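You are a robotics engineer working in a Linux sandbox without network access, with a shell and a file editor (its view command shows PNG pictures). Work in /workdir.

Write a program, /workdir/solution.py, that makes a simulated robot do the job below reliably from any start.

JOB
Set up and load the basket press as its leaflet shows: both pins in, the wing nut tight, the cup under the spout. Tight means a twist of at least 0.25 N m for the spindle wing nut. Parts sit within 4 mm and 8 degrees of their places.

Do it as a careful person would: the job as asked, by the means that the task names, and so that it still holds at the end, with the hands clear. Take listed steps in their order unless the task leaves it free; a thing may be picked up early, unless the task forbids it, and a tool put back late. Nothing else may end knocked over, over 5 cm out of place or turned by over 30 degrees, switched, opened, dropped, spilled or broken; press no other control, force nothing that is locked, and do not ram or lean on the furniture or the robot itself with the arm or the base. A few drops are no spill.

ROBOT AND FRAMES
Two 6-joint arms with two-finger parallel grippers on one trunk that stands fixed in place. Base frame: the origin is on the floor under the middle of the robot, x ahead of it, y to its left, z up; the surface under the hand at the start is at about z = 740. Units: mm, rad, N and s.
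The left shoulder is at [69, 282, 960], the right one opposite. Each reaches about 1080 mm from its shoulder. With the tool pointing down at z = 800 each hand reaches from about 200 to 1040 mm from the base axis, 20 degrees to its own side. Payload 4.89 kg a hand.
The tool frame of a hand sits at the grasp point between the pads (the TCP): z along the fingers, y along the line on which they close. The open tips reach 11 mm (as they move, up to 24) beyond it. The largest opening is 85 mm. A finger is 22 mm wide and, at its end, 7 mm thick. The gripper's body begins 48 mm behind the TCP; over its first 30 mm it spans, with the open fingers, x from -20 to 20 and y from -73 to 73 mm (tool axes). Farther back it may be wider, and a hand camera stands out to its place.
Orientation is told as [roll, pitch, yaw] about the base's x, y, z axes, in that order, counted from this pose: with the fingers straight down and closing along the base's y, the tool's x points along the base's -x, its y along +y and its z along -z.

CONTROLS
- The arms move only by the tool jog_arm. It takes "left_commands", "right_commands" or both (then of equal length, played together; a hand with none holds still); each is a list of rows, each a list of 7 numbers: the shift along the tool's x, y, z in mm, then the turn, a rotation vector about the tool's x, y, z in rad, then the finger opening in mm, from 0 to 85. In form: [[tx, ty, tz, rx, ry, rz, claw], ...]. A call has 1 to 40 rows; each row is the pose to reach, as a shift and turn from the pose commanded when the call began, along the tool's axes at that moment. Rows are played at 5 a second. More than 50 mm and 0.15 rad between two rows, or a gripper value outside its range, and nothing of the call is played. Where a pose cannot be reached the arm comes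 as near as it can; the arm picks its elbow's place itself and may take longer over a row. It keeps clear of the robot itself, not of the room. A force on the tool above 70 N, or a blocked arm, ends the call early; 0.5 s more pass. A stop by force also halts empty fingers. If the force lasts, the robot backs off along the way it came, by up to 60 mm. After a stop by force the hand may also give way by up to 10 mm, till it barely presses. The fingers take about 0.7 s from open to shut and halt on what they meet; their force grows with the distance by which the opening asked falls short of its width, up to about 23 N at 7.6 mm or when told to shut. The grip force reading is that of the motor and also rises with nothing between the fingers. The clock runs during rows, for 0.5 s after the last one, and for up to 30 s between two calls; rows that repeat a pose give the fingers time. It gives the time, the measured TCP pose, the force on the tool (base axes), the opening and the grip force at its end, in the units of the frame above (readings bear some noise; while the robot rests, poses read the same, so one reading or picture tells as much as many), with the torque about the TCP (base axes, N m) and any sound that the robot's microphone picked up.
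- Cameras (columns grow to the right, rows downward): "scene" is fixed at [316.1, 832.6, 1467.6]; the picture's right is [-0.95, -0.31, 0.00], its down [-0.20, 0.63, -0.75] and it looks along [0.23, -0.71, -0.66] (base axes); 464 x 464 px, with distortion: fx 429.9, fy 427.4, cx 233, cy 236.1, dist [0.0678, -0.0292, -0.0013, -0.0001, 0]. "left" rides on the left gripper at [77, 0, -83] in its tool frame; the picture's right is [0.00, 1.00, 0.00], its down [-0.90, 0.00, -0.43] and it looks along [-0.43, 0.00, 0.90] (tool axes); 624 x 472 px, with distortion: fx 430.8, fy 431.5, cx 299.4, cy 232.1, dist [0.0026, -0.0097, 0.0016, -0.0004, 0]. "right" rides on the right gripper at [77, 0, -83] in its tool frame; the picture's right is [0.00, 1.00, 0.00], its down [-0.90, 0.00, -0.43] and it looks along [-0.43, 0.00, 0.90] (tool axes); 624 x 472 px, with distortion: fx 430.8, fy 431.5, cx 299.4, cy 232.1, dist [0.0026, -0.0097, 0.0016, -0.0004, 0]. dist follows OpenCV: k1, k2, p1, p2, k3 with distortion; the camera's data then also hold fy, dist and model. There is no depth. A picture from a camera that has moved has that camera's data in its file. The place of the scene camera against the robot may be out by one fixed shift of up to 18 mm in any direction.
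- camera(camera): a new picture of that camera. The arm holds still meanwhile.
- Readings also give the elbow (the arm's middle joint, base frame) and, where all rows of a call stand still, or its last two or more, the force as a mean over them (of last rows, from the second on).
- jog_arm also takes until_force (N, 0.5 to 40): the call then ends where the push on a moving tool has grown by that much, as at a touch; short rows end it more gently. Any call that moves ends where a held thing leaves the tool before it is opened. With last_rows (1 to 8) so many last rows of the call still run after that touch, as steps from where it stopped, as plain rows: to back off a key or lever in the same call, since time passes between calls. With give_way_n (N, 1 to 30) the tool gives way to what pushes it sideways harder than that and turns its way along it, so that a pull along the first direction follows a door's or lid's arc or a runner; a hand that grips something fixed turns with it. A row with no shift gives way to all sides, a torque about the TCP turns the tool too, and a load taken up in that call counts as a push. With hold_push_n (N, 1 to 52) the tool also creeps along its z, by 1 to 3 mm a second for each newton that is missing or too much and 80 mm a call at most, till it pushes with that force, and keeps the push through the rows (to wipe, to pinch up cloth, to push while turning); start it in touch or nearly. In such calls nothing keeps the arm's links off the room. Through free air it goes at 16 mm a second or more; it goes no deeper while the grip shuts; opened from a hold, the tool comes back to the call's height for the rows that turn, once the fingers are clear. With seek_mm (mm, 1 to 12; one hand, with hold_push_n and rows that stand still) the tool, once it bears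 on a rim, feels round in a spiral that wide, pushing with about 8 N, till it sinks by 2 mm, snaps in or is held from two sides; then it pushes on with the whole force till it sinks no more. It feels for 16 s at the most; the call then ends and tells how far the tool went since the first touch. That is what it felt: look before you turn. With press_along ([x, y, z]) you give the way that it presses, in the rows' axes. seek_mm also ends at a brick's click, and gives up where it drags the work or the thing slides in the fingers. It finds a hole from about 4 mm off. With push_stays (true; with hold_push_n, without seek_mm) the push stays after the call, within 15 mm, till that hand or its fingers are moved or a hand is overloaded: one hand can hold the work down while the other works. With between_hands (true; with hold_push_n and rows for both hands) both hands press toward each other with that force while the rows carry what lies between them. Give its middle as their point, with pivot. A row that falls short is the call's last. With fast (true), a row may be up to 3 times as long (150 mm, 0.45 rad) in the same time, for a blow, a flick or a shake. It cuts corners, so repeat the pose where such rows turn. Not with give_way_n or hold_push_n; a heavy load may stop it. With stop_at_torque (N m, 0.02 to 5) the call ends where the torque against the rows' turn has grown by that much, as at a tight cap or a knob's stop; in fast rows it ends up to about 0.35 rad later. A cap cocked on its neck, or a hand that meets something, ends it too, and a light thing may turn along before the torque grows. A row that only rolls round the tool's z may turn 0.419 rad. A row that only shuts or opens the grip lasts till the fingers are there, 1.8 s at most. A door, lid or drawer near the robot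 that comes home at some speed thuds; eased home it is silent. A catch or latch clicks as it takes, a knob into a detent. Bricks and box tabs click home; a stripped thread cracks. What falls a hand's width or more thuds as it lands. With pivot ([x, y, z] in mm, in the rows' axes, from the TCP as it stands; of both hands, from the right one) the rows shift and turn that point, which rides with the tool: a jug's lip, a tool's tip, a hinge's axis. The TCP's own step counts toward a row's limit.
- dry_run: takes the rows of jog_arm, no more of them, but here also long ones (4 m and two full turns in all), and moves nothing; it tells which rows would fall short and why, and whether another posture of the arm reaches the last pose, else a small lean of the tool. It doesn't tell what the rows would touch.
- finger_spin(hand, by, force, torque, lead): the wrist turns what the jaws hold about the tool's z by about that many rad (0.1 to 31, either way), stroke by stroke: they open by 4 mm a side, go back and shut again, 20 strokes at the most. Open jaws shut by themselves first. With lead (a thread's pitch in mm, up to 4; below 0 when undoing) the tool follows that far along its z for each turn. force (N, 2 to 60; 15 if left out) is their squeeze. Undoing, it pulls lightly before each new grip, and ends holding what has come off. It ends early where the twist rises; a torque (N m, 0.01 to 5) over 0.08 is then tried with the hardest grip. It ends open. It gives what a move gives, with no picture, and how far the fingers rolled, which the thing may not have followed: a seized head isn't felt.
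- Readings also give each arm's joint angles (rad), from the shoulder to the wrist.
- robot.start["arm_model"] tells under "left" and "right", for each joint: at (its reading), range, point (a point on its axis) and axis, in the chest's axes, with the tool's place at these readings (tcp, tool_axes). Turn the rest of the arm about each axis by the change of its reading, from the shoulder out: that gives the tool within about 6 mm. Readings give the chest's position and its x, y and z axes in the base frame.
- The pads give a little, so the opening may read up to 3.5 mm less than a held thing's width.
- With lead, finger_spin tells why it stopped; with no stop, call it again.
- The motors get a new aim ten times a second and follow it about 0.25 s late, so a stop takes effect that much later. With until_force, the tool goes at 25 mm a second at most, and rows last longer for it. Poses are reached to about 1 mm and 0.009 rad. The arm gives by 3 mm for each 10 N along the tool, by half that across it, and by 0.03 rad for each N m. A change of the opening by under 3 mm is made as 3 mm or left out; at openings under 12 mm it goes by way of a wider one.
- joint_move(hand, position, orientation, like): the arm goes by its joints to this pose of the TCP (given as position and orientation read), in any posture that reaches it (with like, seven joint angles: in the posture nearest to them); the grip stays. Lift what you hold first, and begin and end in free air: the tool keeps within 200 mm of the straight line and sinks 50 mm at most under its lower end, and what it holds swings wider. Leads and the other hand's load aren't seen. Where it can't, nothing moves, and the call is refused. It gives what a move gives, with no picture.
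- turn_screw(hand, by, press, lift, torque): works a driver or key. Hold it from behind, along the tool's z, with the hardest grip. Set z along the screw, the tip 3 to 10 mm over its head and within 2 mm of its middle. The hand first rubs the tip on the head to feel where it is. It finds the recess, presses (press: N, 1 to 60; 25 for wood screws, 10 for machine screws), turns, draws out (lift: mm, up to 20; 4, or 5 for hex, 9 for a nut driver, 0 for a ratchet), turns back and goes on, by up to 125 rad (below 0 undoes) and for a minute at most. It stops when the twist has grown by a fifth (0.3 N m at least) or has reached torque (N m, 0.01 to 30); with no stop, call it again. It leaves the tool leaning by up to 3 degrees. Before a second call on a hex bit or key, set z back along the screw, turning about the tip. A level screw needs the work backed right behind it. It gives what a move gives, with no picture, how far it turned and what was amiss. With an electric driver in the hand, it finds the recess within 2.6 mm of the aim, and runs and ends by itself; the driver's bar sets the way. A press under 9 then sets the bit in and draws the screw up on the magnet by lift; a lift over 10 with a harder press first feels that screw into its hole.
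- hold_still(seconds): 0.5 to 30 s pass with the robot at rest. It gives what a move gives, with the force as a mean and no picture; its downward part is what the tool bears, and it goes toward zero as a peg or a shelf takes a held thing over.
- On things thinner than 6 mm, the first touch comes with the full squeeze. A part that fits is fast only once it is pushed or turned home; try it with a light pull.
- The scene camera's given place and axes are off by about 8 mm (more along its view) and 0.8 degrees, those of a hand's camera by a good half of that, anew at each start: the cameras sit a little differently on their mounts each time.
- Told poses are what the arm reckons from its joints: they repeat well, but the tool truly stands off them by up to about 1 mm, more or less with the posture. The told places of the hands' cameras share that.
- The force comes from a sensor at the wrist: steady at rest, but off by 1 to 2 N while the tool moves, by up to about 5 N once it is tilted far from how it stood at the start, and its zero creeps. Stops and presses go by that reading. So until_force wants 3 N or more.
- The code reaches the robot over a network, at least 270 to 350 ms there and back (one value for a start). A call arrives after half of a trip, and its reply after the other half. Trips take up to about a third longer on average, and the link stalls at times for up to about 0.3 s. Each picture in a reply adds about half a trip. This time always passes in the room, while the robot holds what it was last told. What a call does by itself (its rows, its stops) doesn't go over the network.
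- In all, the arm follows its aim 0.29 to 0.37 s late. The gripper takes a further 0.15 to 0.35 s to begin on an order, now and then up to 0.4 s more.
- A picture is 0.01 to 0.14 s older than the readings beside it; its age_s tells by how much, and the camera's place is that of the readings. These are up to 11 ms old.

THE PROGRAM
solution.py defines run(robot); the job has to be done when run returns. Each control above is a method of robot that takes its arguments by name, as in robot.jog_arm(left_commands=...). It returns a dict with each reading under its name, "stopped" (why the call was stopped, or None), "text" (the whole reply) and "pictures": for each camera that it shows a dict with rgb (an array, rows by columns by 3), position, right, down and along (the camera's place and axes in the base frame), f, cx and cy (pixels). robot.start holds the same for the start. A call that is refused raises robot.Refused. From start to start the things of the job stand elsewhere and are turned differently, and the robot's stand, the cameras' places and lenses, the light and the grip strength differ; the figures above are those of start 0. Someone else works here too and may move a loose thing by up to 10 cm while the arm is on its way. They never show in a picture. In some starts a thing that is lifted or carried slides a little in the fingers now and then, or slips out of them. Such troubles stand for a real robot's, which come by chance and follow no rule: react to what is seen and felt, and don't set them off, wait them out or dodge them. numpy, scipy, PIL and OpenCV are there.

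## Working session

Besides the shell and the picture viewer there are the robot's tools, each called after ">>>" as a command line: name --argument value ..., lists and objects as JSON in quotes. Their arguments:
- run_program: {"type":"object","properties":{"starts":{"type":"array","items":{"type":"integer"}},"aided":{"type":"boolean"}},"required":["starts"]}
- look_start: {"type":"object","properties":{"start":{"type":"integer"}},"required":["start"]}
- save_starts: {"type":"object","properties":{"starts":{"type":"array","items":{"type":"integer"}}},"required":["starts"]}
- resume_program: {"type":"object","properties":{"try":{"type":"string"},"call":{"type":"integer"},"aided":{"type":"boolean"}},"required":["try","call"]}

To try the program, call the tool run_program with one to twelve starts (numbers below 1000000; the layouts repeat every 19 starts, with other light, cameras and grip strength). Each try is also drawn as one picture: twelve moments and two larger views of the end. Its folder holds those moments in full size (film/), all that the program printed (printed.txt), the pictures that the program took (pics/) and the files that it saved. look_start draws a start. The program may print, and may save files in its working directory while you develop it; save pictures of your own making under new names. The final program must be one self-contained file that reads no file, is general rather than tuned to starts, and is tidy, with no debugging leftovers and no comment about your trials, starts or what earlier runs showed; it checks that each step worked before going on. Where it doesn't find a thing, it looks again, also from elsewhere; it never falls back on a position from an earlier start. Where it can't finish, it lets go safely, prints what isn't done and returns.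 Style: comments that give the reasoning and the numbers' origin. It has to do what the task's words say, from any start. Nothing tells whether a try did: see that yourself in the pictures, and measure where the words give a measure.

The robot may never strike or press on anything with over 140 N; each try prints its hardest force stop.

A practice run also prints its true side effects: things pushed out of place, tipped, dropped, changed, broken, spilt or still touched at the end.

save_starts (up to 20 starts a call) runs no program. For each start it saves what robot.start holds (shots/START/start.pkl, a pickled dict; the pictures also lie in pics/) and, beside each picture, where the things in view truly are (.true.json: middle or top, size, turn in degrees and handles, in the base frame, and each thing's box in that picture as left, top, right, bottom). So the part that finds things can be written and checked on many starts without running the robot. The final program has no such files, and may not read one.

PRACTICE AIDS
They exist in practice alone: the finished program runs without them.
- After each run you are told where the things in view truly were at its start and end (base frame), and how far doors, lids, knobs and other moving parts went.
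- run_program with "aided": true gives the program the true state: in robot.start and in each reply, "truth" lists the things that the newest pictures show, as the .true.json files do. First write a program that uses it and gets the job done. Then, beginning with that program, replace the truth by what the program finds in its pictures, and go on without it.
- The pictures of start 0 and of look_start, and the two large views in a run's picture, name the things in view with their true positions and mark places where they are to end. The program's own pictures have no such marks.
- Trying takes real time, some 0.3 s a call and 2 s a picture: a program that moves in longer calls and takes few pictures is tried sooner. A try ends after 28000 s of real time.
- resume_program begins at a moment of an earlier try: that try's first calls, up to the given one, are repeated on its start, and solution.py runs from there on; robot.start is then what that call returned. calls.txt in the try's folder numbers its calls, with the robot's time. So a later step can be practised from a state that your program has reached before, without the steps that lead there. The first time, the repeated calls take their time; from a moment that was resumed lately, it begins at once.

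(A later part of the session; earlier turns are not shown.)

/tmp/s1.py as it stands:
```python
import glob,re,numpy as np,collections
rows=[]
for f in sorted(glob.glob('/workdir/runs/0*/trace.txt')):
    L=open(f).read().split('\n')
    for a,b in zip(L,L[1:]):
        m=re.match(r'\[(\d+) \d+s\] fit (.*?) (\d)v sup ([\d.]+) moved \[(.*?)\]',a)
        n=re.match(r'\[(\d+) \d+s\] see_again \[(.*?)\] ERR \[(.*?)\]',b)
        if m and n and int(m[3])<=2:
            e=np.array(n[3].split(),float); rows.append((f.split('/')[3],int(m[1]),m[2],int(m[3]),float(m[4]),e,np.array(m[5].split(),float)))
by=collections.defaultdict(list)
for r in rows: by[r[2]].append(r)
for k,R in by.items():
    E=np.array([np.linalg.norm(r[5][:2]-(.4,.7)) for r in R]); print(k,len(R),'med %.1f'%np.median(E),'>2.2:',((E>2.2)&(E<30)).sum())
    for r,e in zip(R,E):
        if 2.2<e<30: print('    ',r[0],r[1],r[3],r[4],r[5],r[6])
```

```bash
cd /workdir; cat src/e_find.py | head -120; cat src/g_body.py
```

```text
# --------------------------------------------------------------------------------------
# Finding: the pictures are laid out as maps of level planes, and each kind's outline is
# slid and turned over the maps of the heights at which its edges lie.
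# --------------------------------------------------------------------------------------
class Rest:
    """A shape as it lies on the table with one of its directions down, and its edges from above."""

    def __init__(self, shape, down, period, cell):
        self.period = period if abs(down[2]) == 1 else 2 * np.pi
        self.pose = shape.grounded(pose(turn=unit(np.cross(UP, down) + 1e-9 * X) * np.arccos(-down[2])))
        seen = shape.seen_from(apply(inv(self.pose), 3000 * UP))
        points, along = apply(self.pose, shape.points[seen]), shape.along[seen] @ self.pose[:3, :3].T
        points[:, 2] = np.round(points[:, 2] / (3 * cell)) * 3 * cell
        share = (points[:, 2] == points[:, 2:]).mean(1)
        keep = (np.abs(along[:, 2]) < 0.5) & (share > 0.1)  # level edges, at the main heights
        self.points, self.headings = points[keep], np.arctan2(along[keep, 1], along[keep, 0])


class Kind:
    """A sort of thing: its shape, its colours, and how often it repeats in a turn (0: it is round).

    patches: points on it, with the tint that they show against the table's and its scatter.
    falls: the other directions of its frame that may point down after a fall.
    bar: the least quality of a find. True ones have 0.4 to 0.75, look-alikes up to 0.4.
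    """

    def __init__(self, name, shape, patches, repeats=1, down=-UP, falls=(), cell=2.0, bar=0.39):
        self.name, self.shape, self.patches = name, shape, patches
        self.repeats, self.cell, self.bar = repeats, cell, bar
        self.rests = [Rest(shape, unit(way), repeats and 2 * np.pi / repeats, cell) for way in (down, *falls)]
        self.rest = self.rests[0].pose
        # Of a fallen part only the points within its body still show its colour, in any shade.
        self.cores = [(spots - 5 * UP, middle, np.multiply(scatter, (1.5, 1, 1))) for spots, middle, scatter in patches
                      if (spots - 5 * UP > shape.low).all() and (spots - 5 * UP < shape.high).all()]

    def upright(self, T):
        return tilt_of(T @ inv(self.rest)) < 0.25

    def plainest(self, T):
        """Of the poses that are all the same for this shape, the one that is nearest to upright."""
        if self.shape is PIN or not self.repeats:
            return T @ flat(yaw=np.arctan2(-T[2, 1], -T[2, 0]))
        if self.shape in (BAG, BOARD, BLOCK) and T[2, 2] < 0:
            return T @ about(self.shape.middle, np.pi * X)
        return T

    def likeness(self, poses, views, masks, anyhow=False):
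        """From 0 to 1 for each pose: how well the colours there suit this kind."""
        poses, result = np.array(poses), 1.0
        patches = self.cores if anyhow or not self.upright(poses[0]) else self.patches
        for spots, middle, scatter in patches:
            points = spots @ poses[:, :3, :3].swapaxes(1, 2) + poses[:, None, :3, 3]
            total, count = 0.03, 0.1  # what no view shows is in doubt
            for view, mask in zip(views, masks):
                seen = cv2.remap(mask, view.project(points).astype(np.float32), None, cv2.INTER_NEAREST)
                misfit = (((view.tints(points) - middle) / scatter) ** 2).sum(2)
                total, count = total + (seen / (1 + misfit / 12) ** 2).mean(1), count + seen.mean(1)
            result = result * total / count
        return result ** (1 / len(patches))


def ring(radius, z, sweep=np.pi, y=0.0, count=10):
    return np.c_[arc(radius, -sweep, sweep, (0, y), count), np.full(count, z)]


def half_kind(name, lug_top, lug_tint):
    lugs = np.vstack([ring(5.8, lug_top, y=y) for y in (-POST_Y, POST_Y)])
    # With its hollow side down, a half leans on its lugs.
    return Kind(name, basket_half(lug_top), [(lugs, lug_tint, (0.2, 0.06, 0.06))],
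                falls=(UP, X, (-1, 0, -0.2)), cell=3.0, bar=0.3)


# The tints are medians over hand pictures in many lights. Glossy things scatter widely.
GREY, GREY_SCATTER = (-0.18, 0.13), (0.05, 0.05)
BLACK_HALF = half_kind("black-hooped half", BLACK_LUG_TOP, (-0.35, -0.11, 0.11))
SILVER_HALF = half_kind("silver-hooped half", SILVER_LUG_TOP, (0.55, -0.2, 0.17))
HALVES = (BLACK_HALF, SILVER_HALF)
MASH_BAG = Kind(
    "mash bag", BAG,
    [(ring(radius, BAG_HEIGHT, 1.1), (-0.3, 0.2, 0.27), (0.2, 0.07, 0.04)) for radius in (20, 36)],
    falls=(X, -X), cell=3.0, bar=0.15)
HALF_MOON = Kind(
    "half-moon board", BOARD, [(ring(30, BOARD_HEIGHT, 1.3), (0.45, -0.12, 0), (0.17, 0.06, 0.08))],
    falls=(X, -X), cell=3.0)
PRESS_BLOCK = Kind(
    "press block", BLOCK,
    [(np.linspace((-28, 0, 26), (28, 0, 26), 9), (-0.1, -0.05, 0.07), (0.4, 0.09, 0.06))]
    + [(np.linspace((-30, y, 0), (30, y, 0), 9), (-0.2, 0, 0), (0.4, 0.06, 0.06)) for y in (-30, 30)],
    repeats=2, falls=(Y, X))
THRUST_PLATE = Kind(
    "thrust plate", PLATE, [(ring(27, 8), (0.1, 0.38, 0.11), (0.35, 0.22, 0.05))], repeats=0, falls=(UP,))
WING_NUT = Kind(
    "wing nut", NUT, [(ring(11, 22), (-0.3, *GREY), (0.35, *GREY_SCATTER))],
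    repeats=2, falls=(UP, Y, (0.33, 1, 0), (-0.33, 1, 0)))  # on its side it rocks from wing to wing
MUST_CUP = Kind(
    "cup", CUP, [(ring(12, 32), (0.2, *GREY), (0.3, *GREY_SCATTER))], repeats=0, falls=(UP, (1, 0, -0.068)))
BASKET_PIN = Kind(
    "pin", PIN,
    [(np.linspace((-2, -4, 9), (-2, 4, 9), 7), (0.2, 0, -0.45), (0.3, 0.1, 0.17)),
     (np.linspace((0, 0, -24), (0, 0, -6), 7), (0.45, *GREY), (0.3, *GREY_SCATTER))],
    down=X, falls=(UP,))
PIN_HOLDER = Kind("pin block", PIN_BLOCK, [(ring(12, 22), (0.42, -0.1, -0.03), (0.17, 0.06, 0.08))], repeats=2)
THE_PRESS = Kind("press", PRESS, [(ring(40, FLOOR), (0.1, 0.4, 0.11), (0.4, 0.3, 0.08))], cell=5.0)
EASEL_REST = pose((-96.5, 0, 0), (np.pi / 2, 0, 0))


def shows_brass(T, views):
    """Whether a pin's head at T is yellow: its blueness is -0.6 or less. Bare lugs and bolts are grey."""
    return any(np.percentile(view.tints(apply(T, ring(5, 4)[None]))[..., 2], 25) < -0.4 for view in views)


def best_turns(maps, points, values, cell, period):
    """Slide and turn points over the maps of their heights; per cell, the best sum and its yaw.

    values(yaw) gives the vector that each point is multiplied with.
    """
    radius = np.linalg.norm(points[:, :2], axis=1).max()
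    half, turns = int(radius / cell) + 2, int(period * radius / (2 * cell)) + 1
    maps = {z: cv2.copyMakeBorder(field, *[half] * 4, cv2.BORDER_CONSTANT) for z, field in maps.items()}
    best, best_yaw = -np.inf, 0.0
# --------------------------------------------------------------------------------------
# The robot's body: gripper outline (measured from pictures of one hand) and arm geometry.
# --------------------------------------------------------------------------------------
WIDE = 85.0
FINGER = Shape(Solid(box(-11.5, 11.5, 0, 7.5), -38, 0.5, edges=""),
               Solid(box(-11.5, 11.5, 7, 14), -38, -5, edges=""),
               Solid(box(-16, 16, -2, 34), -58, -34, edges=""))


def tip_reach(opening):
    """How far the fingertips stand past the TCP: they swing on a 57 mm link, from 11 to 24.7."""
    return np.sqrt(57.15 ** 2 - (opening / 2 - 5.2) ** 2) - 32.4


def finger_poses(opening):
    return [flat(yaw=turn) @ pose((0, opening / 2, tip_reach(opening))) for turn in (0, np.pi)]


def beads(a, b, radius, spacing=None):
    """Balls (x, y, z, radius) that fill the rod from a to b."""
    a, b = np.array(a, float), np.array(b, float)
    count = int(np.linalg.norm(b - a) / (spacing or 0.7 * radius)) + 2
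    return np.c_[np.linspace(a, b, count), np.full(count, float(radius))]


@functools.lru_cache(maxsize=None)
def gripper_balls(opening):
    """The gripper as balls in the tool's frame; the radii hold a margin, none at the pads."""
    y, tip = opening / 2, tip_reach(opening)
    knuckle = (66 - 0.08 * (WIDE - opening), -88 + 0.27 * (WIDE - opening))
    side = [beads((x, y + dy, tip), (x, y + dy, tip - 37), 0, 5)
            for x in (-11, -5.5, 0, 5.5, 11) for dy in (0, 7)]
    side += [beads((x, y + 13, tip - 7), (x, y + 13, tip - 37), 0.5, 6) for x in (-8, 0, 8)]
    for x in (-1, 1):
        side += [beads((7 * x, y + 7, tip - 44), (7 * x, y + 25, tip - 48), 8.5),
                 beads((7 * x, y + 25, tip - 48), (7 * x, *knuckle), 8.5),
                 beads((8 * x, y + 7, tip - 44), (13 * x, 13, -77), 8.5)]
    side += [beads((0, 6, -66), (0, 26, -84), 19)]
    side = np.vstack(side)
    return np.vstack([side, side * (1, -1, 1, 1), beads((0, 0, -125), (0, 0, -200), 44),
                      beads((-36, 0, -100), (-36, 0, -110), 26), beads((45, 0, -118), (82, 0, -100), 22)])


class Kinematics:
    """A six-joint arm with an offset wrist, in the posture it starts in (elbow up)."""

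    def __init__(self, model, chest, outward):
        points = apply(chest, model["point"])
        self.base, self.outward = points[0], outward
        self.limits = np.array(model["range"], float)[[0, 1, 3, 4, 5, 6]]
        self.shoulder_in = np.linalg.norm(points[1] - points[0])
        self.wrist_in = np.linalg.norm(points[5] - points[4])
        self.forearm = np.linalg.norm(points[4] - points[3])
        across = unit(points[0] - points[1])
        self.elbow_in = (points[0] - points[3]) @ across
        self.upper_arm = np.linalg.norm(np.cross(points[3] - points[1], across))
        axis = chest[:3, :3] @ np.array(model["axis"][5], float)
        tcp = apply(chest, model["tcp"])
        self.wrist_link = abs((points[6] - points[5]) @ axis)
        self.tool_length = np.linalg.norm(np.cross(tcp - points[5], axis))

    def _frame(self, heading):
        return np.array([np.cos(heading), np.sin(heading), 0]), np.array([-np.sin(heading), np.cos(heading), 0])

    def solve(self, T, slack=0.05):
        """Joint angles for a tool pose, or None if it lies out of reach or near a joint's end."""
        axis = T[:3, 2]
        wrist = T[:3, 3] - self.tool_length * axis - self.base
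        offset, distance = self.elbow_in + self.wrist_in, np.hypot(wrist[0], wrist[1])
        if distance < 1.5 * offset:
            return None
        heading = np.arctan2(wrist[1], wrist[0]) + self.outward * np.arcsin(offset / distance)
        ahead, left = self._frame(heading)
        swing = np.arccos(np.clip(-self.outward * axis @ left, -1, 1))
        # Pointing inward the wrist is singular; folded outward, the hand meets the forearm at 2.6.
        if not 0.4 + slack < swing < 2.45 - slack:
            return None
        link = unit(np.cross(axis, left))
        forward, rise = (wrist - self.wrist_link * link) @ ahead, (wrist - self.wrist_link * link)[2]
        bend = (forward ** 2 + rise ** 2 - self.upper_arm ** 2 - self.forearm ** 2) / (2 * self.upper_arm * self.forearm)
        if not -1 < bend < np.cos(0.2 + slack):  # an arm almost straight follows badly
            return None
        elbow = np.arccos(bend)
        shoulder = np.arctan2(forward, rise) - np.arctan2(self.forearm * np.sin(elbow),
                                                          self.upper_arm + self.forearm * bend)
        pitch = np.arctan2(-link[2], link @ ahead)
        roll = np.arctan2(np.cross(-link, T[:3, 0]) @ axis, -link @ T[:3, 0])
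        joints = np.array([-self.outward * heading, shoulder, elbow, shoulder + elbow - pitch, swing,
                           -self.outward * roll])
        inside = (joints > self.limits[:, 0] + slack) & (joints < self.limits[:, 1] - slack)
        return joints if inside.all() else None

    def chain(self, joints):
        """Elbow, the three wrist points, the sideways direction and the tool's pose."""
        ahead, left = self._frame(-self.outward * joints[0])
        inward = -self.outward * left
        shoulder, fore, pitch = joints[1], joints[1] + joints[2], joints[1] + joints[2] - joints[3]
        elbow = self.base + self.elbow_in * inward + self.upper_arm * (np.sin(shoulder) * ahead + np.cos(shoulder) * UP)
        first = elbow + self.forearm * (np.sin(fore) * ahead + np.cos(fore) * UP)
        second = first + self.wrist_in * inward
        link = np.cos(pitch) * ahead - np.sin(pitch) * UP
        third = second + self.wrist_link * link
        axis = np.sin(joints[4]) * np.cross(left, link) + np.cos(joints[4]) * inward
        T = np.eye(4)
        T[:3] = np.c_[-link, np.cross(link, axis), axis, third + self.tool_length * axis]
        return elbow, first, second, third, inward, T @ flat(yaw=-self.outward * joints[5])

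    def tool(self, joints):
        return self.chain(joints)[-1]

    def screws(self, joints):
        """How each joint shifts and turns the hand, per rad: one column a joint, in the base frame."""
        back = inv(self.tool(joints))
        return np.transpose([twist_of(self.tool(joints + step) @ back) for step in 1e-4 * np.eye(6)]) / 1e-4

    def balls(self, joints):
        """The wrist and the links before it as balls, a few mm thicker than they are."""
        elbow, first, second, third, inward, T = self.chain(joints)
        link, axis, fore = unit(third - second), T[:3, 2], unit(first - elbow)
        upper, shoulder = elbow + (self.shoulder_in - self.elbow_in) * inward, self.base + self.shoulder_in * inward
        wrist = [beads(first, second, 50), beads(second - 20 * link, third, 50),
                 beads(third - 20 * axis, third + 40 * axis, 48)]
        links = [beads(elbow, first, 54, spacing=15), np.array([(*first - 20 * inward, 49), (*first + 30 * fore, 45)]),
                 beads(elbow, upper + 10 * inward, 67, spacing=25), beads(upper, shoulder, 66, spacing=30),
                 beads(shoulder, self.base, 75), beads(self.base, self.base - 160 * UP, 80)]
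        return np.vstack(wrist), np.vstack(links)
```

```bash
cd /workdir; cat src/h_arm.py; cat dev/t15.py dev/L.py
```

```text
# --------------------------------------------------------------------------------------
# Moving: what stands in the way, and arms that go round it.
# --------------------------------------------------------------------------------------
FAR = 40.0  # clearances are only worked out up to this
TRAVEL_MARGIN = 15.0
TALLEST = 290.0  # nothing on the table is taller than a leaflet on its easel


class Trouble(Exception):
    """A step did not work out; the caller may try it another way."""


class Stuck(Exception):
    """The job cannot go on."""


class Surprise(Trouble):
    """The hand felt something else than it should have, near a point."""

    def __init__(self, point, message):
        super().__init__(message)
        self.point = point


class Lost(Surprise):
    """A thing is no longer where it was thought to be."""

    def __init__(self, thing, message):
        super().__init__(thing.middle, message)
        self.thing = thing


class Thing:
    """Something on the table, with the pose at which it was last seen or left."""

    def __init__(self, shape, T, kind=None, margin=0.0):
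        self.shape, self.pose, self.kind, self.margin = shape, T, kind, margin
        self.place = None  # the place in the press that it fills

    @property
    def middle(self):
        return apply(self.pose, self.shape.middle)

    def balls(self):
        points = self.shape.points[::len(self.shape.points) // 200 + 1]
        return np.c_[points, np.zeros(len(points))]


def moved(T, balls):
    return np.c_[apply(T, balls[:, :3]), balls[:, 3]]


def ball_gap(a, b):
    return (cdist(a[:, :3], b[:, :3]) - a[:, 3:] - b[:, 3]).min()


class FloorPlan:
    """Where the table is bare, apart from the known things on it."""
    CELL = 4.0

    def __init__(self, chart, things):
        self.places, bare = chart.grid(self.CELL), chart.bare(self.CELL)
        for thing in things:
            if thing.kind:  # a part will go, with its shadow and what it hides
                bare |= np.linalg.norm((self.places - thing.middle)[..., :2], axis=2) < thing.shape.radius + 12
        self.room, foreign = self.distances(~bare), ndimage.median_filter(~bare, 5)
        for thing in things:
            if not thing.kind:
                feet = apply(inv(thing.pose), self.places[foreign])
                foreign[foreign] = thing.shape.distance(feet) > 50
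        self.broad = self.distances(self.distances(~foreign) > 35) - 35

    def distances(self, cells):
        """How far each place is from the marked cells, and from the plan's border."""
        return ndimage.distance_transform_edt(np.pad(~cells, 1))[1:-1, 1:-1] * self.CELL

    def read(self, field, points):
        return ndimage.map_coordinates(field, (points[:, :2] - self.places[0, 0, :2]).T / self.CELL, order=0)

    def bare_room(self, points):
        """How far points are from the table's edge and from all on it but the loose parts."""
        return self.read(self.room, points)

    def broad_room(self, points):
        """How far points are from unknown things that are over 70 mm wide."""
        return self.read(self.broad, points)


class World:
    def __init__(self, table):
        self.table = table
        self.unseen = TALLEST  # the height of what may stand on the table without being known
        self.things, self.press = [], None
        self.floor_plan = None
        self.failed = []  # the grasps that did not work, and the easels that did not slide
        self.slack, self.leeway = 0.12, 0.0  # rad kept from the joints' ends; mm added to each clearance

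    @contextlib.contextmanager
    def lenient(self, leeway):
        """Use up the reserve that plans keep, so that a part's slight slide does not undo one."""
        before, self.slack, self.leeway = (self.slack, self.leeway), 0.05, leeway
        try:
            yield
        finally:
            self.slack, self.leeway = before

    def headroom(self, balls):
        """The least height of the balls over the table, and over what may stand on it unseen."""
        balls = balls[balls[:, 0] > 200]  # the shoulders stay behind this, and no part lies there
        heights = self.unseen
        if self.unseen and self.floor_plan:  # a foreign thing with a broad foot may be a stand with rods
            heights = np.where(self.floor_plan.broad_room(balls) < balls[:, 3] + TRAVEL_MARGIN, TALLEST, heights)
        return (balls[:, 2] - balls[:, 3] - self.table - heights).min(initial=FAR)

    def clearance(self, balls, ignore=()):
        """The least distance of the balls from the things on the table."""
        points, radii = balls[:, :3], balls[:, 3]
        least = FAR
        for thing in self.things:
            if thing not in ignore:
                near = np.linalg.norm(points - thing.middle, axis=1) - radii < thing.shape.radius + FAR
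                if near.any():
                    distance = thing.shape.distance(apply(inv(thing.pose), points[near]))
                    least = min(least, (distance - radii[near]).min() - thing.margin)
        return least

    def bulk(self, ignore=()):
        return [(thing.shape, thing.pose) for thing in self.things if thing not in ignore]

    def easels(self):
        return [(shape, T) for shape, T in self.bulk() if shape is EASEL]


class Arm:
    def __init__(self, robot, side, world):
        self.robot, self.side, self.world = robot, side, world
        self.outward = 1 if side == "left" else -1
        chest = pose(robot.start["chest position"])
        chest[:3, :3] = np.array(robot.start["chest axes"]).T
        self.kinematics = Kinematics(robot.start["arm_model"][side], chest, self.outward)
        self.lens, self.other = Lens(), None
        self.held, self.hold, self.grasp = None, None, None  # hold: its pose in the tool's frame
        self.note(robot.start)
        self.told_aim, self.asked_opening = self.told, WIDE  # what was last commanded
        self.mount = inv(self.told) @ View(robot.start["pictures"][side], self.lens, self.screws).told
        self.aside = flat(340, self.outward * 600, TABLE + 400) @ TOOL_DOWN  # where it waits for the other
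        self.parked = self.body(self.kinematics.solve(self.aside))
        self.rng = np.random.default_rng(1)

    # ---- readings and pictures
    def note(self, reply):
        def reading(name):
            return np.array(reply[f"{self.side}_{name}"], float)

        self.told = pose(reading("position"), Rotation.from_euler("xyz", reading("orientation")).as_rotvec()) @ TOOL_DOWN
        self.joints = reading("joint angles")[[0, 1, 3, 4, 5, 6]]
        self.screws = self.kinematics.screws(self.joints)
        self.force, self.torque = reading("force"), reading("wrist_torque")
        self.opening, self.squeeze = float(reading("opening")), float(reading("grasp_force"))
        self.stopped = reply["stopped"]
        if self.held:
            self.held.pose = self.tool @ self.hold

    @property
    def tool(self):
        return self.lens.correction(self.screws) @ self.told

    @property
    def aim(self):
        return self.lens.correction(self.screws) @ self.told_aim

    def fingers(self):
        return [(FINGER, self.tool @ T) for T in finger_poses(min(self.opening, WIDE))]

    def look(self):
        picture = self.robot.camera(camera=self.side)["pictures"][self.side]
        return View(picture, self.lens, self.screws, self.fingers() + self.other.fingers())

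    def aimed(self, target, distance, heading=0.0, slant=0.0):
        """The tool pose from which the camera sees the target, slanting by that much toward heading."""
        camera = flat(*target, heading) @ pose(turn=(0, -slant, 0)) @ TOOL_DOWN @ flat(z=-distance, yaw=np.pi / 2)
        return camera @ inv(self.mount @ self.lens.offset)

    def downward(self):
        """The way down, along the tool's axes."""
        return [float(-part) for part in self.aim[2, :3]]

    # ---- plain moves
    def send(self, poses, opening=None, **options):
        """Play tool poses as rows; returns why it stopped early, if it did."""
        if opening is not None:
            self.asked_opening = float(np.clip(opening, 0, WIDE))
        poses = list(poses)
        while poses:
            rows = []
            while poses and len(rows) < 40:
                step = inv(self.aim) @ poses[0]
                if rows and np.linalg.norm(turn_of(step)) > 3.1416:  # a rotation vector wraps at pi
                    break
                rows.append([*map(float, step[:3, 3]), *map(float, turn_of(step)), self.asked_opening])
                last = self.told_aim @ pose(rows[-1][:3], rows[-1][3:6])
                poses.pop(0)
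            reply = self.robot.jog_arm(**{f"{self.side}_commands": rows}, **options)
            self.note(reply)
            self.other.note(reply)
            self.told_aim = self.told if self.stopped or "hold_push_n" in options else last
            if self.held and (self.opening < self.grasp.width / 2 or "left the tool" in str(self.stopped)):
                thing, self.held = self.held, None
                raise Lost(thing, f"the {thing.kind.name} slipped out of the fingers")
            if self.stopped:
                break
        return self.stopped

    def line(self, goal, step=25.0, opening=None, **options):
        return self.send(steps(self.aim, goal, step), opening, **options)

    def rise(self, *heights):
        """Go straight up through these heights, one row each."""
        self.send([shifted(self.aim, height * UP) for height in heights])

    def grip(self, opening):
        self.send([self.aim] * 2, opening)

    # ---- planned moves
    def body(self, joints):
        """The arm and its hand as balls, for the other arm to keep off."""
        hand = moved(self.kinematics.tool(joints), gripper_balls(round(self.opening)))
        return np.vstack([*self.kinematics.balls(joints), hand[::2]])

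    def clearance(self, path, gripper):
        """The least clearance along a list of joint angles: from things and arms, and from the table."""
        other, balls, least = self.other.body(self.other.joints), [], FAR
        for joints in path:
            wrist, links = self.kinematics.balls(joints)
            hand = moved(self.kinematics.tool(joints), gripper)
            balls.append(np.vstack([hand, wrist, links]))
            least = min(least, ball_gap(hand[hand[:, 3] > 8], links), ball_gap(balls[-1], other))
        balls = np.vstack(balls)
        return np.array([min(least, self.world.clearance(balls, [self.held])), self.world.headroom(balls)])

    def room(self, T, opening, ignore=()):
        """The clearance at one tool pose, with the other arm parked; the tips may near the table."""
        world, joints = self.world, self.kinematics.solve(T, self.world.slack)
        hand = moved(T, gripper_balls(round(opening)))
        if joints is None or hand[:, 2].min() < world.table + 0.4:
            return -np.inf
        wrist, links = self.kinematics.balls(joints)
        bulky = hand[hand[:, 3] > 8]
        body = np.vstack([bulky, wrist, links])
        return world.leeway + min(ball_gap(bulky, links) - 10, ball_gap(body, self.other.parked) - FAR, world.headroom(body),
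                                  world.clearance(np.vstack([hand, wrist, links]), ignore))

    def sweep(self, start, end, step, turn):
        """Joint angles from start to end, so close that the tool moves by step and turn at most."""
        tools = [self.kinematics.tool(joints) for joints in np.linspace(start, end, 7)]
        count = 6 * max(max(d / step, a / turn) for d, a in map(gap, tools, tools[1:]))
        return np.linspace(start, end, int(count) + 2)

    def route(self, goal, opening):
        """A short chain of joint angles to the goal that keeps clear of everything."""
        solve = self.kinematics.solve
        gripper = gripper_balls(round(self.opening))
        if self.held:
            gripper = np.vstack([gripper, moved(self.hold, self.held.balls())])
        elif abs(opening - self.opening) > 5:
            gripper = np.vstack([gripper, gripper_balls(round(opening))])
        ends = [self.joints, solve(goal, slack=0.0)]
        if ends[1] is None:
            raise Trouble("a pose lies out of reach")
        # A leg that begins or ends in a tight place may stay as tight.
        margins = [np.minimum(TRAVEL_MARGIN, self.clearance([end], gripper) - 1) for end in ends]
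        if margins[1].min() < -5:
            raise Trouble("a pose is not clear")
        nodes, blocked, free = list(ends), set(), set()
        for scatter in (0, 0.15, 0.3, 0.5):
            # Waypoints: raised, and where the reach gives out drawn in toward the shoulder.
            for share, rise in itertools.product((0, 0.5, 1), (50, 110, 180, 260, 340)):
                T = self.kinematics.tool(ends[0] + share * (ends[1] - ends[0]) + self.rng.normal(size=6) * scatter)
                back = unit((self.kinematics.base - T[:3, 3]) * (1, 1, 0))
                options = (solve(shifted(T, rise * UP + pull * back)) for pull in (0, 60, 130, 220))
                joints = next((option for option in options if option is not None), None)
                if joints is not None and self.clearance([joints], gripper).min() > TRAVEL_MARGIN:
                    nodes.append(joints)
            places = np.array([self.kinematics.tool(joints)[:3, 3] for joints in nodes])
            costs = cdist(places, places) + 60 * cdist(nodes, nodes) + 30
            if margins[0][1] < 0:  # a hand that is down among unseen things leaves upward
                blocked |= {(0, k) for k in np.flatnonzero(unit(places - places[0])[:, 2] < 0.6)}
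            while chain := cheapest_chain(costs, blocked):
                for leg in zip(chain, chain[1:]):
                    if leg not in free:
                        margin = np.min([(TRAVEL_MARGIN,) * 2] + [margins[k] for k in leg if k < 2], axis=0)
                        path = self.sweep(nodes[leg[0]], nodes[leg[1]], 15, 0.12)
                        if (self.clearance(path, gripper) < margin).any():
                            blocked.add(leg)
                            break
                        free.add(leg)
                else:
                    return [nodes[k] for k in chain]
        raise Trouble("no clear way")

    def travel(self, goal, opening=None):
        # Rows count from the commanded pose, which is not told after a stop. In free air the
        # reading stands for it.
        self.told_aim = self.told
        opening = self.asked_opening if opening is None else opening
        chain = self.route(goal, opening)
        step = 30 if self.held else 45  # a row may be 50 mm and 0.15 rad
        path = np.vstack([self.sweep(a, b, step, 0.13)[1:] for a, b in zip(chain, chain[1:])])
        poses = [self.aim] + [self.kinematics.tool(joints) for joints in path]
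        # Ease in and out.
        poses = [between(poses[0], poses[1], 0.35)] + poses[1:-1] + [between(poses[-2], goal, 0.7), goal, goal]
        self.send(poses, opening)
        if self.stopped or gap(self.tool, goal)[0] > 12:
            raise Trouble(f"the {self.side} arm did not get there ({self.stopped})")
        self.told_aim = self.told


def cheapest_chain(costs, blocked):
    """Dijkstra from node 0 to node 1, leaving out the blocked legs."""
    queue, done = [(0.0, (0,))], set()
    while queue:
        cost, chain = heapq.heappop(queue)
        here = chain[-1]
        if here == 1:
            return chain
        if here not in done:
            done.add(here)
            for there in range(len(costs)):
                if there not in done and (here, there) not in blocked:
                    heapq.heappush(queue, (cost + costs[here, there], chain + (there,)))
    return None


# planning for parts that have come to rest against something
_s=open("/workdir/dev/t14.py").read(); exec(_s[:_s.rindex("if __na"+"me__")])
def real_job(run,k):
    S=pickle.load(open(f'/workdir/runs/{run}/state{k}.pkl','rb'))
    s=pickle.load(open('/workdir/shots/0/start.pkl','rb')); s.update(S['start'])
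    return job_of(dict(state=S,start=s,plan=S['plan']))
RUNS=sorted(os.path.basename(os.path.dirname(f)) for f in glob.glob('/workdir/runs/026_*/state8.pkl'))
def case(seed):
    rng=np.random.default_rng(seed); k=rng.choice([2,2,2,2,4,6,8,8,10,11,12,12,0]); 
    while not os.path.exists(f'/workdir/runs/{(run:=rng.choice(RUNS))}/state{k}.pkl'): pass
    job=real_job(run,k); w=job.world; K=job.places[k].kind
    t=next(t for t in w.things if t.kind is K and not t.place); w.things.remove(t); balls=t.balls()
    for _ in range(1000):
        rest=K.rests[0 if rng.random()<.6 else rng.integers(len(K.rests))].pose
        p=t.middle+(w.press.middle-t.middle)*rng.random()+rng.normal(size=3)*50
        T=flat(p[0],p[1],w.table,rng.uniform(0,7))@rest; way=level(rng.uniform(0,7))
        if w.clearance(moved(T,balls))<5: continue
        for _ in range(60):
            c=w.clearance(moved(T,balls))
            if c<.6: break
            T=shifted(T,way*min(c,5))
        if c<.6 and w.floor_plan.bare_room(apply(T,K.shape.middle)[None])[0]>=0 and T[0,3]>220:
            near=min(w.things,key=lambda o:o.shape.distance(apply(inv(o.pose)@T,balls[:,:3])).min())
            return job,K,T,f"{run} {K.name} at {apply(T,K.shape.middle).round()} {'up' if K.upright(T) else 'fallen'} by {near.kind.name if near.kind else 'easel' if near.shape is EASEL else 'press'}"
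if __name__=='__main__':
    for seed in eval(sys.argv[1]):
        t0=time.time(); job,K,T,text=case(seed); print(seed,text,':',plan_line(job,K,T),'(%.0fs)'%(time.time()-t0),flush=True)
# load the sources into one namespace, plus helpers for offline work
import pickle,glob,json,sys,time,os
for _f in sorted(glob.glob('/workdir/src/[a-z]_*.py')): exec(compile(open(_f).read(),_f,'exec'))
np.set_printoptions(precision=2,suppress=True,linewidth=170)
Z66=np.zeros((6,6))
def load_survey(n):
    L=pickle.load(open(f'/workdir/dev/surv/{n}.pkl','rb'))
    lens={s:Lens() for s in('left','right','scene')}
    views=[View(l['pic'],lens[l['side']],Z66,[(FINGER,l['tool']@T) for T in finger_poses(85)] if 'tool' in l else []) for l in L]
    truth={}
    for f in glob.glob(f'/workdir/shots/{n}/pics/*.true.json'):
        for t in json.load(open(f))['things']: truth[(t['name'],tuple(t['centre']))]=t
    for l in L:
        for t in l['truth'] or []: truth[(t['name'],tuple(t['centre']))]=t
    return views,lens,list(truth.values())
def draw(view,items,scale=1):
    im=cv2.resize(np.clip(view.image,0,255).astype(np.uint8)[...,::-1],None,fx=scale,fy=scale,interpolation=cv2.INTER_CUBIC).copy()
    for shape,T in items:
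        idx=shape.seen_from(apply(inv(T),view.eye))
        for p in view.project(apply(T,shape.points[idx])):
            if abs(p).max()<5000: cv2.circle(im,tuple(np.rint((p+.5)*scale-.5).astype(int).tolist()),0 if scale<2 else 1,(0,255,0),-1)
    return im
def tile(ims,cols,out='/workdir/view/a.png',scale=1):
    h=max(i.shape[0] for i in ims); w=max(i.shape[1] for i in ims)
    M=np.zeros((-(-len(ims)//cols)*h,cols*w,3),np.uint8)
    for k,i in enumerate(ims): r,c=divmod(k,cols); M[r*h:r*h+i.shape[0],c*w:c*w+i.shape[1]]=i
    if scale!=1: M=cv2.resize(M,None,fx=scale,fy=scale,interpolation=cv2.INTER_AREA)
    cv2.imwrite(out,M)
def calibrated_survey(n):
    views,lens,truth=load_survey(n)
    P,offs=pickle.load(open('/workdir/dev/surv/cal.pkl','rb'))[n]
    for k in lens: lens[k].offset=offs[k]
    return views,lens,truth,P
def true_pose(t):
    x,y,z=t['centre']; a=np.radians(t['yaw']); n=t['name']
    if 'half' in n and 'board' not in n: return flat(x,y,740,a+np.pi/2)@flat(-26)
    if 'bag' in n: return flat(x,y,740,a+np.pi/2)@flat(-25.5)
    if 'board' in n: return flat(x,y,740,a+np.pi/2)@flat(-25.5)
    if n=='press block': return flat(x,y,740,a-np.pi/2)
    if n=='basket pin': return flat(x,y,z,a-np.pi/2)@pose(turn=(0,np.pi/2,0))@flat(z=7)
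    return flat(x,y,740,a)
class _R: pass
def run_views(name,fresh=False):
    """Every picture of a run as a View (with .call .truth .side .tool .opening), the arms, and the press pose."""
    s,L=pickle.load(open(f'/workdir/runs/{name}/log.pkl','rb')); r=_R(); r.start=s; w=World(740.)
    arms={k:Arm(r,k,w) for k in('left','right')}; arms['left'].other,arms['right'].other=arms['right'],arms['left']
    out=[]
    for i,(n,k,rep) in enumerate(L):
        if n=='camera':
            a=arms[k['camera']]; v=View(rep['pictures'][a.side],a.lens,a.screws,a.fingers()+a.other.fingers())
            v.call,v.truth,v.side,v.told_tool,v.opening=i+1,rep.get('truth'),a.side,a.told,a.opening; out.append(v)
        elif rep:
            for a in arms.values(): a.note(rep)
    f=f'/workdir/runs/{name}/cal.pkl'
    if fresh or not os.path.exists(f):
        V=out[:22]; learn_wood(V[:12],740); P=Chart(V[:12],*AREA,740).matches(THE_PRESS,THE_PRESS.rests[0])[0]; P=fit(PRESS,P,V[:12],(5,5,0.01,1e-5,1e-5,0.04))[0]
        P,s1=calibrate(P,V[:12],(6,3,1.5)); P,s2=calibrate(P,V,(4,2,1,0)); pickle.dump((P,s1,s2,[vars(a.lens) for a in arms.values()]),open(f,'wb'))
    P,s1,s2,ls=pickle.load(open(f,'rb'))
    for a,l in zip(arms.values(),ls): vars(a.lens).update(l)
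    for v in out: v.tool=v.lens.correction(v.screws)@v.told_tool
    return out,arms,P,(s1,s2)

def plan_from(plan, things):
    class C:
        grid = staticmethod(lambda cell: np.array(plan[0], float)); bare = staticmethod(lambda cell: np.array(plan[1]) > 0)
    return FloorPlan(C, [t for t in things if not t.kind and t.shape in (PRESS, EASEL)])
```

```bash
cd /workdir; ls runs/*/log.pkl | wc -l; ls runs/*/log.pkl | sed 's/runs\///; s/\/log.pkl//' | tr '\n' ' '; df -h . | tail -1; python /tmp/s1.py 2>&1 | grep -A14 "^pin"; grep -n "fit pin\|see_again" runs/036_start210/trace.txt | sed -n 1,30p | cut -c1-220
```

```text
105
015_start19 015_start20 015_start21 015_start22 015_start23 015_start24 015_start25 015_start26 015_start27 015_start28 015_start29 015_start30 016_start38 016_start41 016_start42 016_start45 016_start46 016_start47 016_start48 016_start49 016_start51 016_start53 016_start54 017_start57 017_start60 017_start61 017_start64 018_start65 018_start67 018_start69 018_start70 018_start71 018_start74 018_start75 018_start76 018_start77 018_start78 018_start81 018_start82 019_start76 020_start65 020_start67 020_start69 020_start70 020_start71 020_start74 020_start75 020_start77 020_start78 020_start81 020_start82 024_start78 025_start96 026_start101 026_start102 026_start103 026_start104 026_start105 026_start106 026_start107 026_start108 026_start109 026_start97 026_start98 026_start99 027_start0 027_start11 027_start13 027_start16 027_start3 027_start4 027_start6 027_start9 030_start81 031_start100 032_start100 033_start102 033_start103 033_start104 033_start107 033_start109 035_start111 035_start112 035_start113 035_start114 035_start115 035_start116 035_start117 035_start118 035_start119 035_start120 035_start121 035_start122 036_start113 036_start200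 036_start201 036_start202 036_start203 036_start204 036_start205 036_start206 036_start207 036_start208 036_start209 036_start210 /dev/vda        252G   25G   57G  31% /
pin 233 med 1.2 >2.2: 25
     016_start47 110 2 0.6 [0.1 4.5 0.1] [ 0.45  3.09 -0.27]
     016_start48 183 2 0.61 [-1.9  0.1  0.2] [-0.    0.85 -0.  ]
     016_start49 116 2 0.52 [-2.5 -0.4 -0.1] [-0.48  0.53 -0.13]
     017_start64 92 2 0.6 [-1.1 -1.   0.7] [ 0.14 -0.19 -0.39]
     020_start69 111 2 0.61 [-0.8 -1.3  0.5] [ 1.23 -0.32 -0.57]
     020_start69 133 2 0.75 [-1.7 -0.4  0.3] [-0.7   0.22 -0.65]
     020_start82 119 2 0.54 [-1.2 -1.3  0.3] [-0.23 -1.31  0.03]
     020_start82 141 2 0.4 [-0.5 -1.5  0.2] [-0.4  -0.31 -0.06]
     020_start82 201 2 0.4 [-1.7 -1.   0.7] [ 0.14 -0.04 -0.32]
     033_start102 134 2 0.46 [ 0.2  3.3 -0.2] [ 1.24  0.31 -0.13]
     033_start103 96 2 0.63 [ 0.1 -1.6  0.2] [ 0.38 -0.9  -0.37]
     033_start103 163 2 0.56 [-1.6 -1.6 -0. ] [-0.31 -0.27 -0.33]
     035_start116 153 2 0.72 [-1.8 -0.1 -0.4] [ 0.24  1.94 -0.14]
     036_start113 207 2 0.51 [-0.7 -4.2  0. ] [ 2.32 -1.21 -0.08]
21:[61 227s] see_again [704.27 279.47 776. ] (0.1s)
45:[80 274s] see_again [556.66 144. 775.99] (0.1s)
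68:[104 339s] fit pin 2v sup 0.54 moved [-0.54 -0.28 -0.18] [-0.16 0.12 -1.19]
69:[104 339s] see_again [ 658.06 -321.6 747.2 ] ERR [0.1 0.4 0.2] TRUE [658.0, -322.0, 747.0] yaw 145.0 tilt 90 (0.1s)
70:[109 349s] fit pin 1v sup 0.71 moved [0.01 0.19 0.11] [-0.39 0.11 0.93]
71:[109 349s] fit pin 1v sup 0.72 moved [ 0.03 0.25 -0.01] [-1.14 0.98 1.2 ]
77:[123 384s] see_again [ 418.85 -212.94 747.22] ERR [0.8 1.1 0.2] TRUE [418.0, -214.0, 747.0] yaw 25.0 tilt 0 (0.1s)
79:[123 384s] see_again [408.4 -64.94 747.22] ERR [1.4 1.1 0.2] TRUE [407.0, -66.0, 747.0] yaw 39.0 tilt 0 (0.1s)
81:[123 384s] see_again [ 587.83 -308.92 751.22] ERR [0.8 1.1 0.2] TRUE [587.0, -310.0, 751.0] yaw -3.0 tilt 0 (0.1s)
83:[123 384s] see_again [ 803.42 -350.25 751.62] ERR [ 0.4 0.8 -0.4] TRUE [803.0, -351.0, 752.0] yaw 42.0 tilt 0 (0.1s)
84:[123 384s] fit pin block 5v sup 0.66 moved [-0.2 0.04 -0.04] [-0. 0. -0.03]
85:[123 384s] see_again [ 715.2 -354.1 751.18] ERR [238.2 52.9 -1.8] TRUE [477.0, -407.0, 753.0] yaw -108.0 tilt 0 (0.1s)
87:[123 384s] see_again [ 404.91 -292.36 752.92] ERR [ 0.9 1.6 -0.1] TRUE [404.0, -294.0, 753.0] yaw -82.0 tilt 0 (0.1s)
89:[123 384s] see_again [ 477.54 -405.75 752.92] ERR [ 0.5 1.3 -0.1] TRUE [477.0, -407.0, 753.0] yaw -108.0 tilt 0 (0.1s)
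90:[123 384s] fit pin 5v sup 0.56 moved [-0.92 0.08 0.11] [ 1.5 1.38 -0.11]
91:[123 384s] see_again [751.09 -78.82 747.23] ERR [0.1 0.2 0.2] TRUE [751.0, -79.0, 747.0] yaw -137.0 tilt 90 (0.1s)
101:[163 512s] see_again [530.97 275.55 766.22] ERR [1. 0.5 0.2] TRUE [530.0, 275.0, 766.0] yaw -73.0 tilt 0 (0.2s)
103:[163 512s] see_again [397.12 90.06 766.22] ERR [1.1 1.1 0.2] TRUE [396.0, 89.0, 766.0] yaw -62.0 tilt 0 (0.2s)
105:[163 512s] see_again [ 418.69 -212.86 747.24] ERR [0.7 1.1 0.2] TRUE [418.0, -214.0, 747.0] yaw 25.0 tilt 0 (0.2s)
107:[163 512s] see_again [408.55 -65.11 747.22] ERR [1.5 0.9 0.2] TRUE [407.0, -66.0, 747.0] yaw 39.0 tilt 0 (0.3s)
109:[163 512s] see_again [ 587.78 -308.93 751.22] ERR [0.8 1.1 0.2] TRUE [587.0, -310.0, 751.0] yaw -3.0 tilt 0 (0.2s)
111:[163 512s] see_again [ 803.52 -350.24 751.62] ERR [ 0.5 0.8 -0.4] TRUE [803.0, -351.0, 752.0] yaw 42.0 tilt 0 (0.1s)
113:[163 512s] see_again [385.93 267.95 760.97] ERR [ 0.9 -0. -0. ] TRUE [385.0, 268.0, 761.0] yaw -30.0 tilt 0 (0.1s)
114:[163 512s] fit pin block 20v sup 0.70 moved [ 0.21 -0.07 -0.06] [-0. 0. 0.07]
115:[163 512s] see_again [ 715.41 -354.16 751.12] ERR [238.4 52.8 -1.9] TRUE [477.0, -407.0, 753.0] yaw -108.0 tilt 0 (0.1s)
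117:[163 512s] see_again [ 404.99 -292.43 752.92] ERR [ 1. 1.6 -0.1] TRUE [404.0, -294.0, 753.0] yaw -82.0 tilt 0 (0.2s)
119:[163 512s] see_again [ 477.62 -405.9 752.92] ERR [ 0.6 1.1 -0.1] TRUE [477.0, -407.0, 753.0] yaw -108.0 tilt 0 (0.1s)
120:[163 512s] fit pin 20v sup 0.54 moved [ 0.43 -0.26 -0.13] [-1.52 -1.4 -0.6 ]
121:[163 512s] see_again [751.52 -79.09 747.13] ERR [ 0.5 -0.1 0.1] TRUE [751.0, -79.0, 747.0] yaw -137.0 tilt 90 (0.2s)
139:[181 623s] fit pin 2v sup 0.52 moved [ 0.64 0.16 -0.44] [0.81 0.73 1.03]
```

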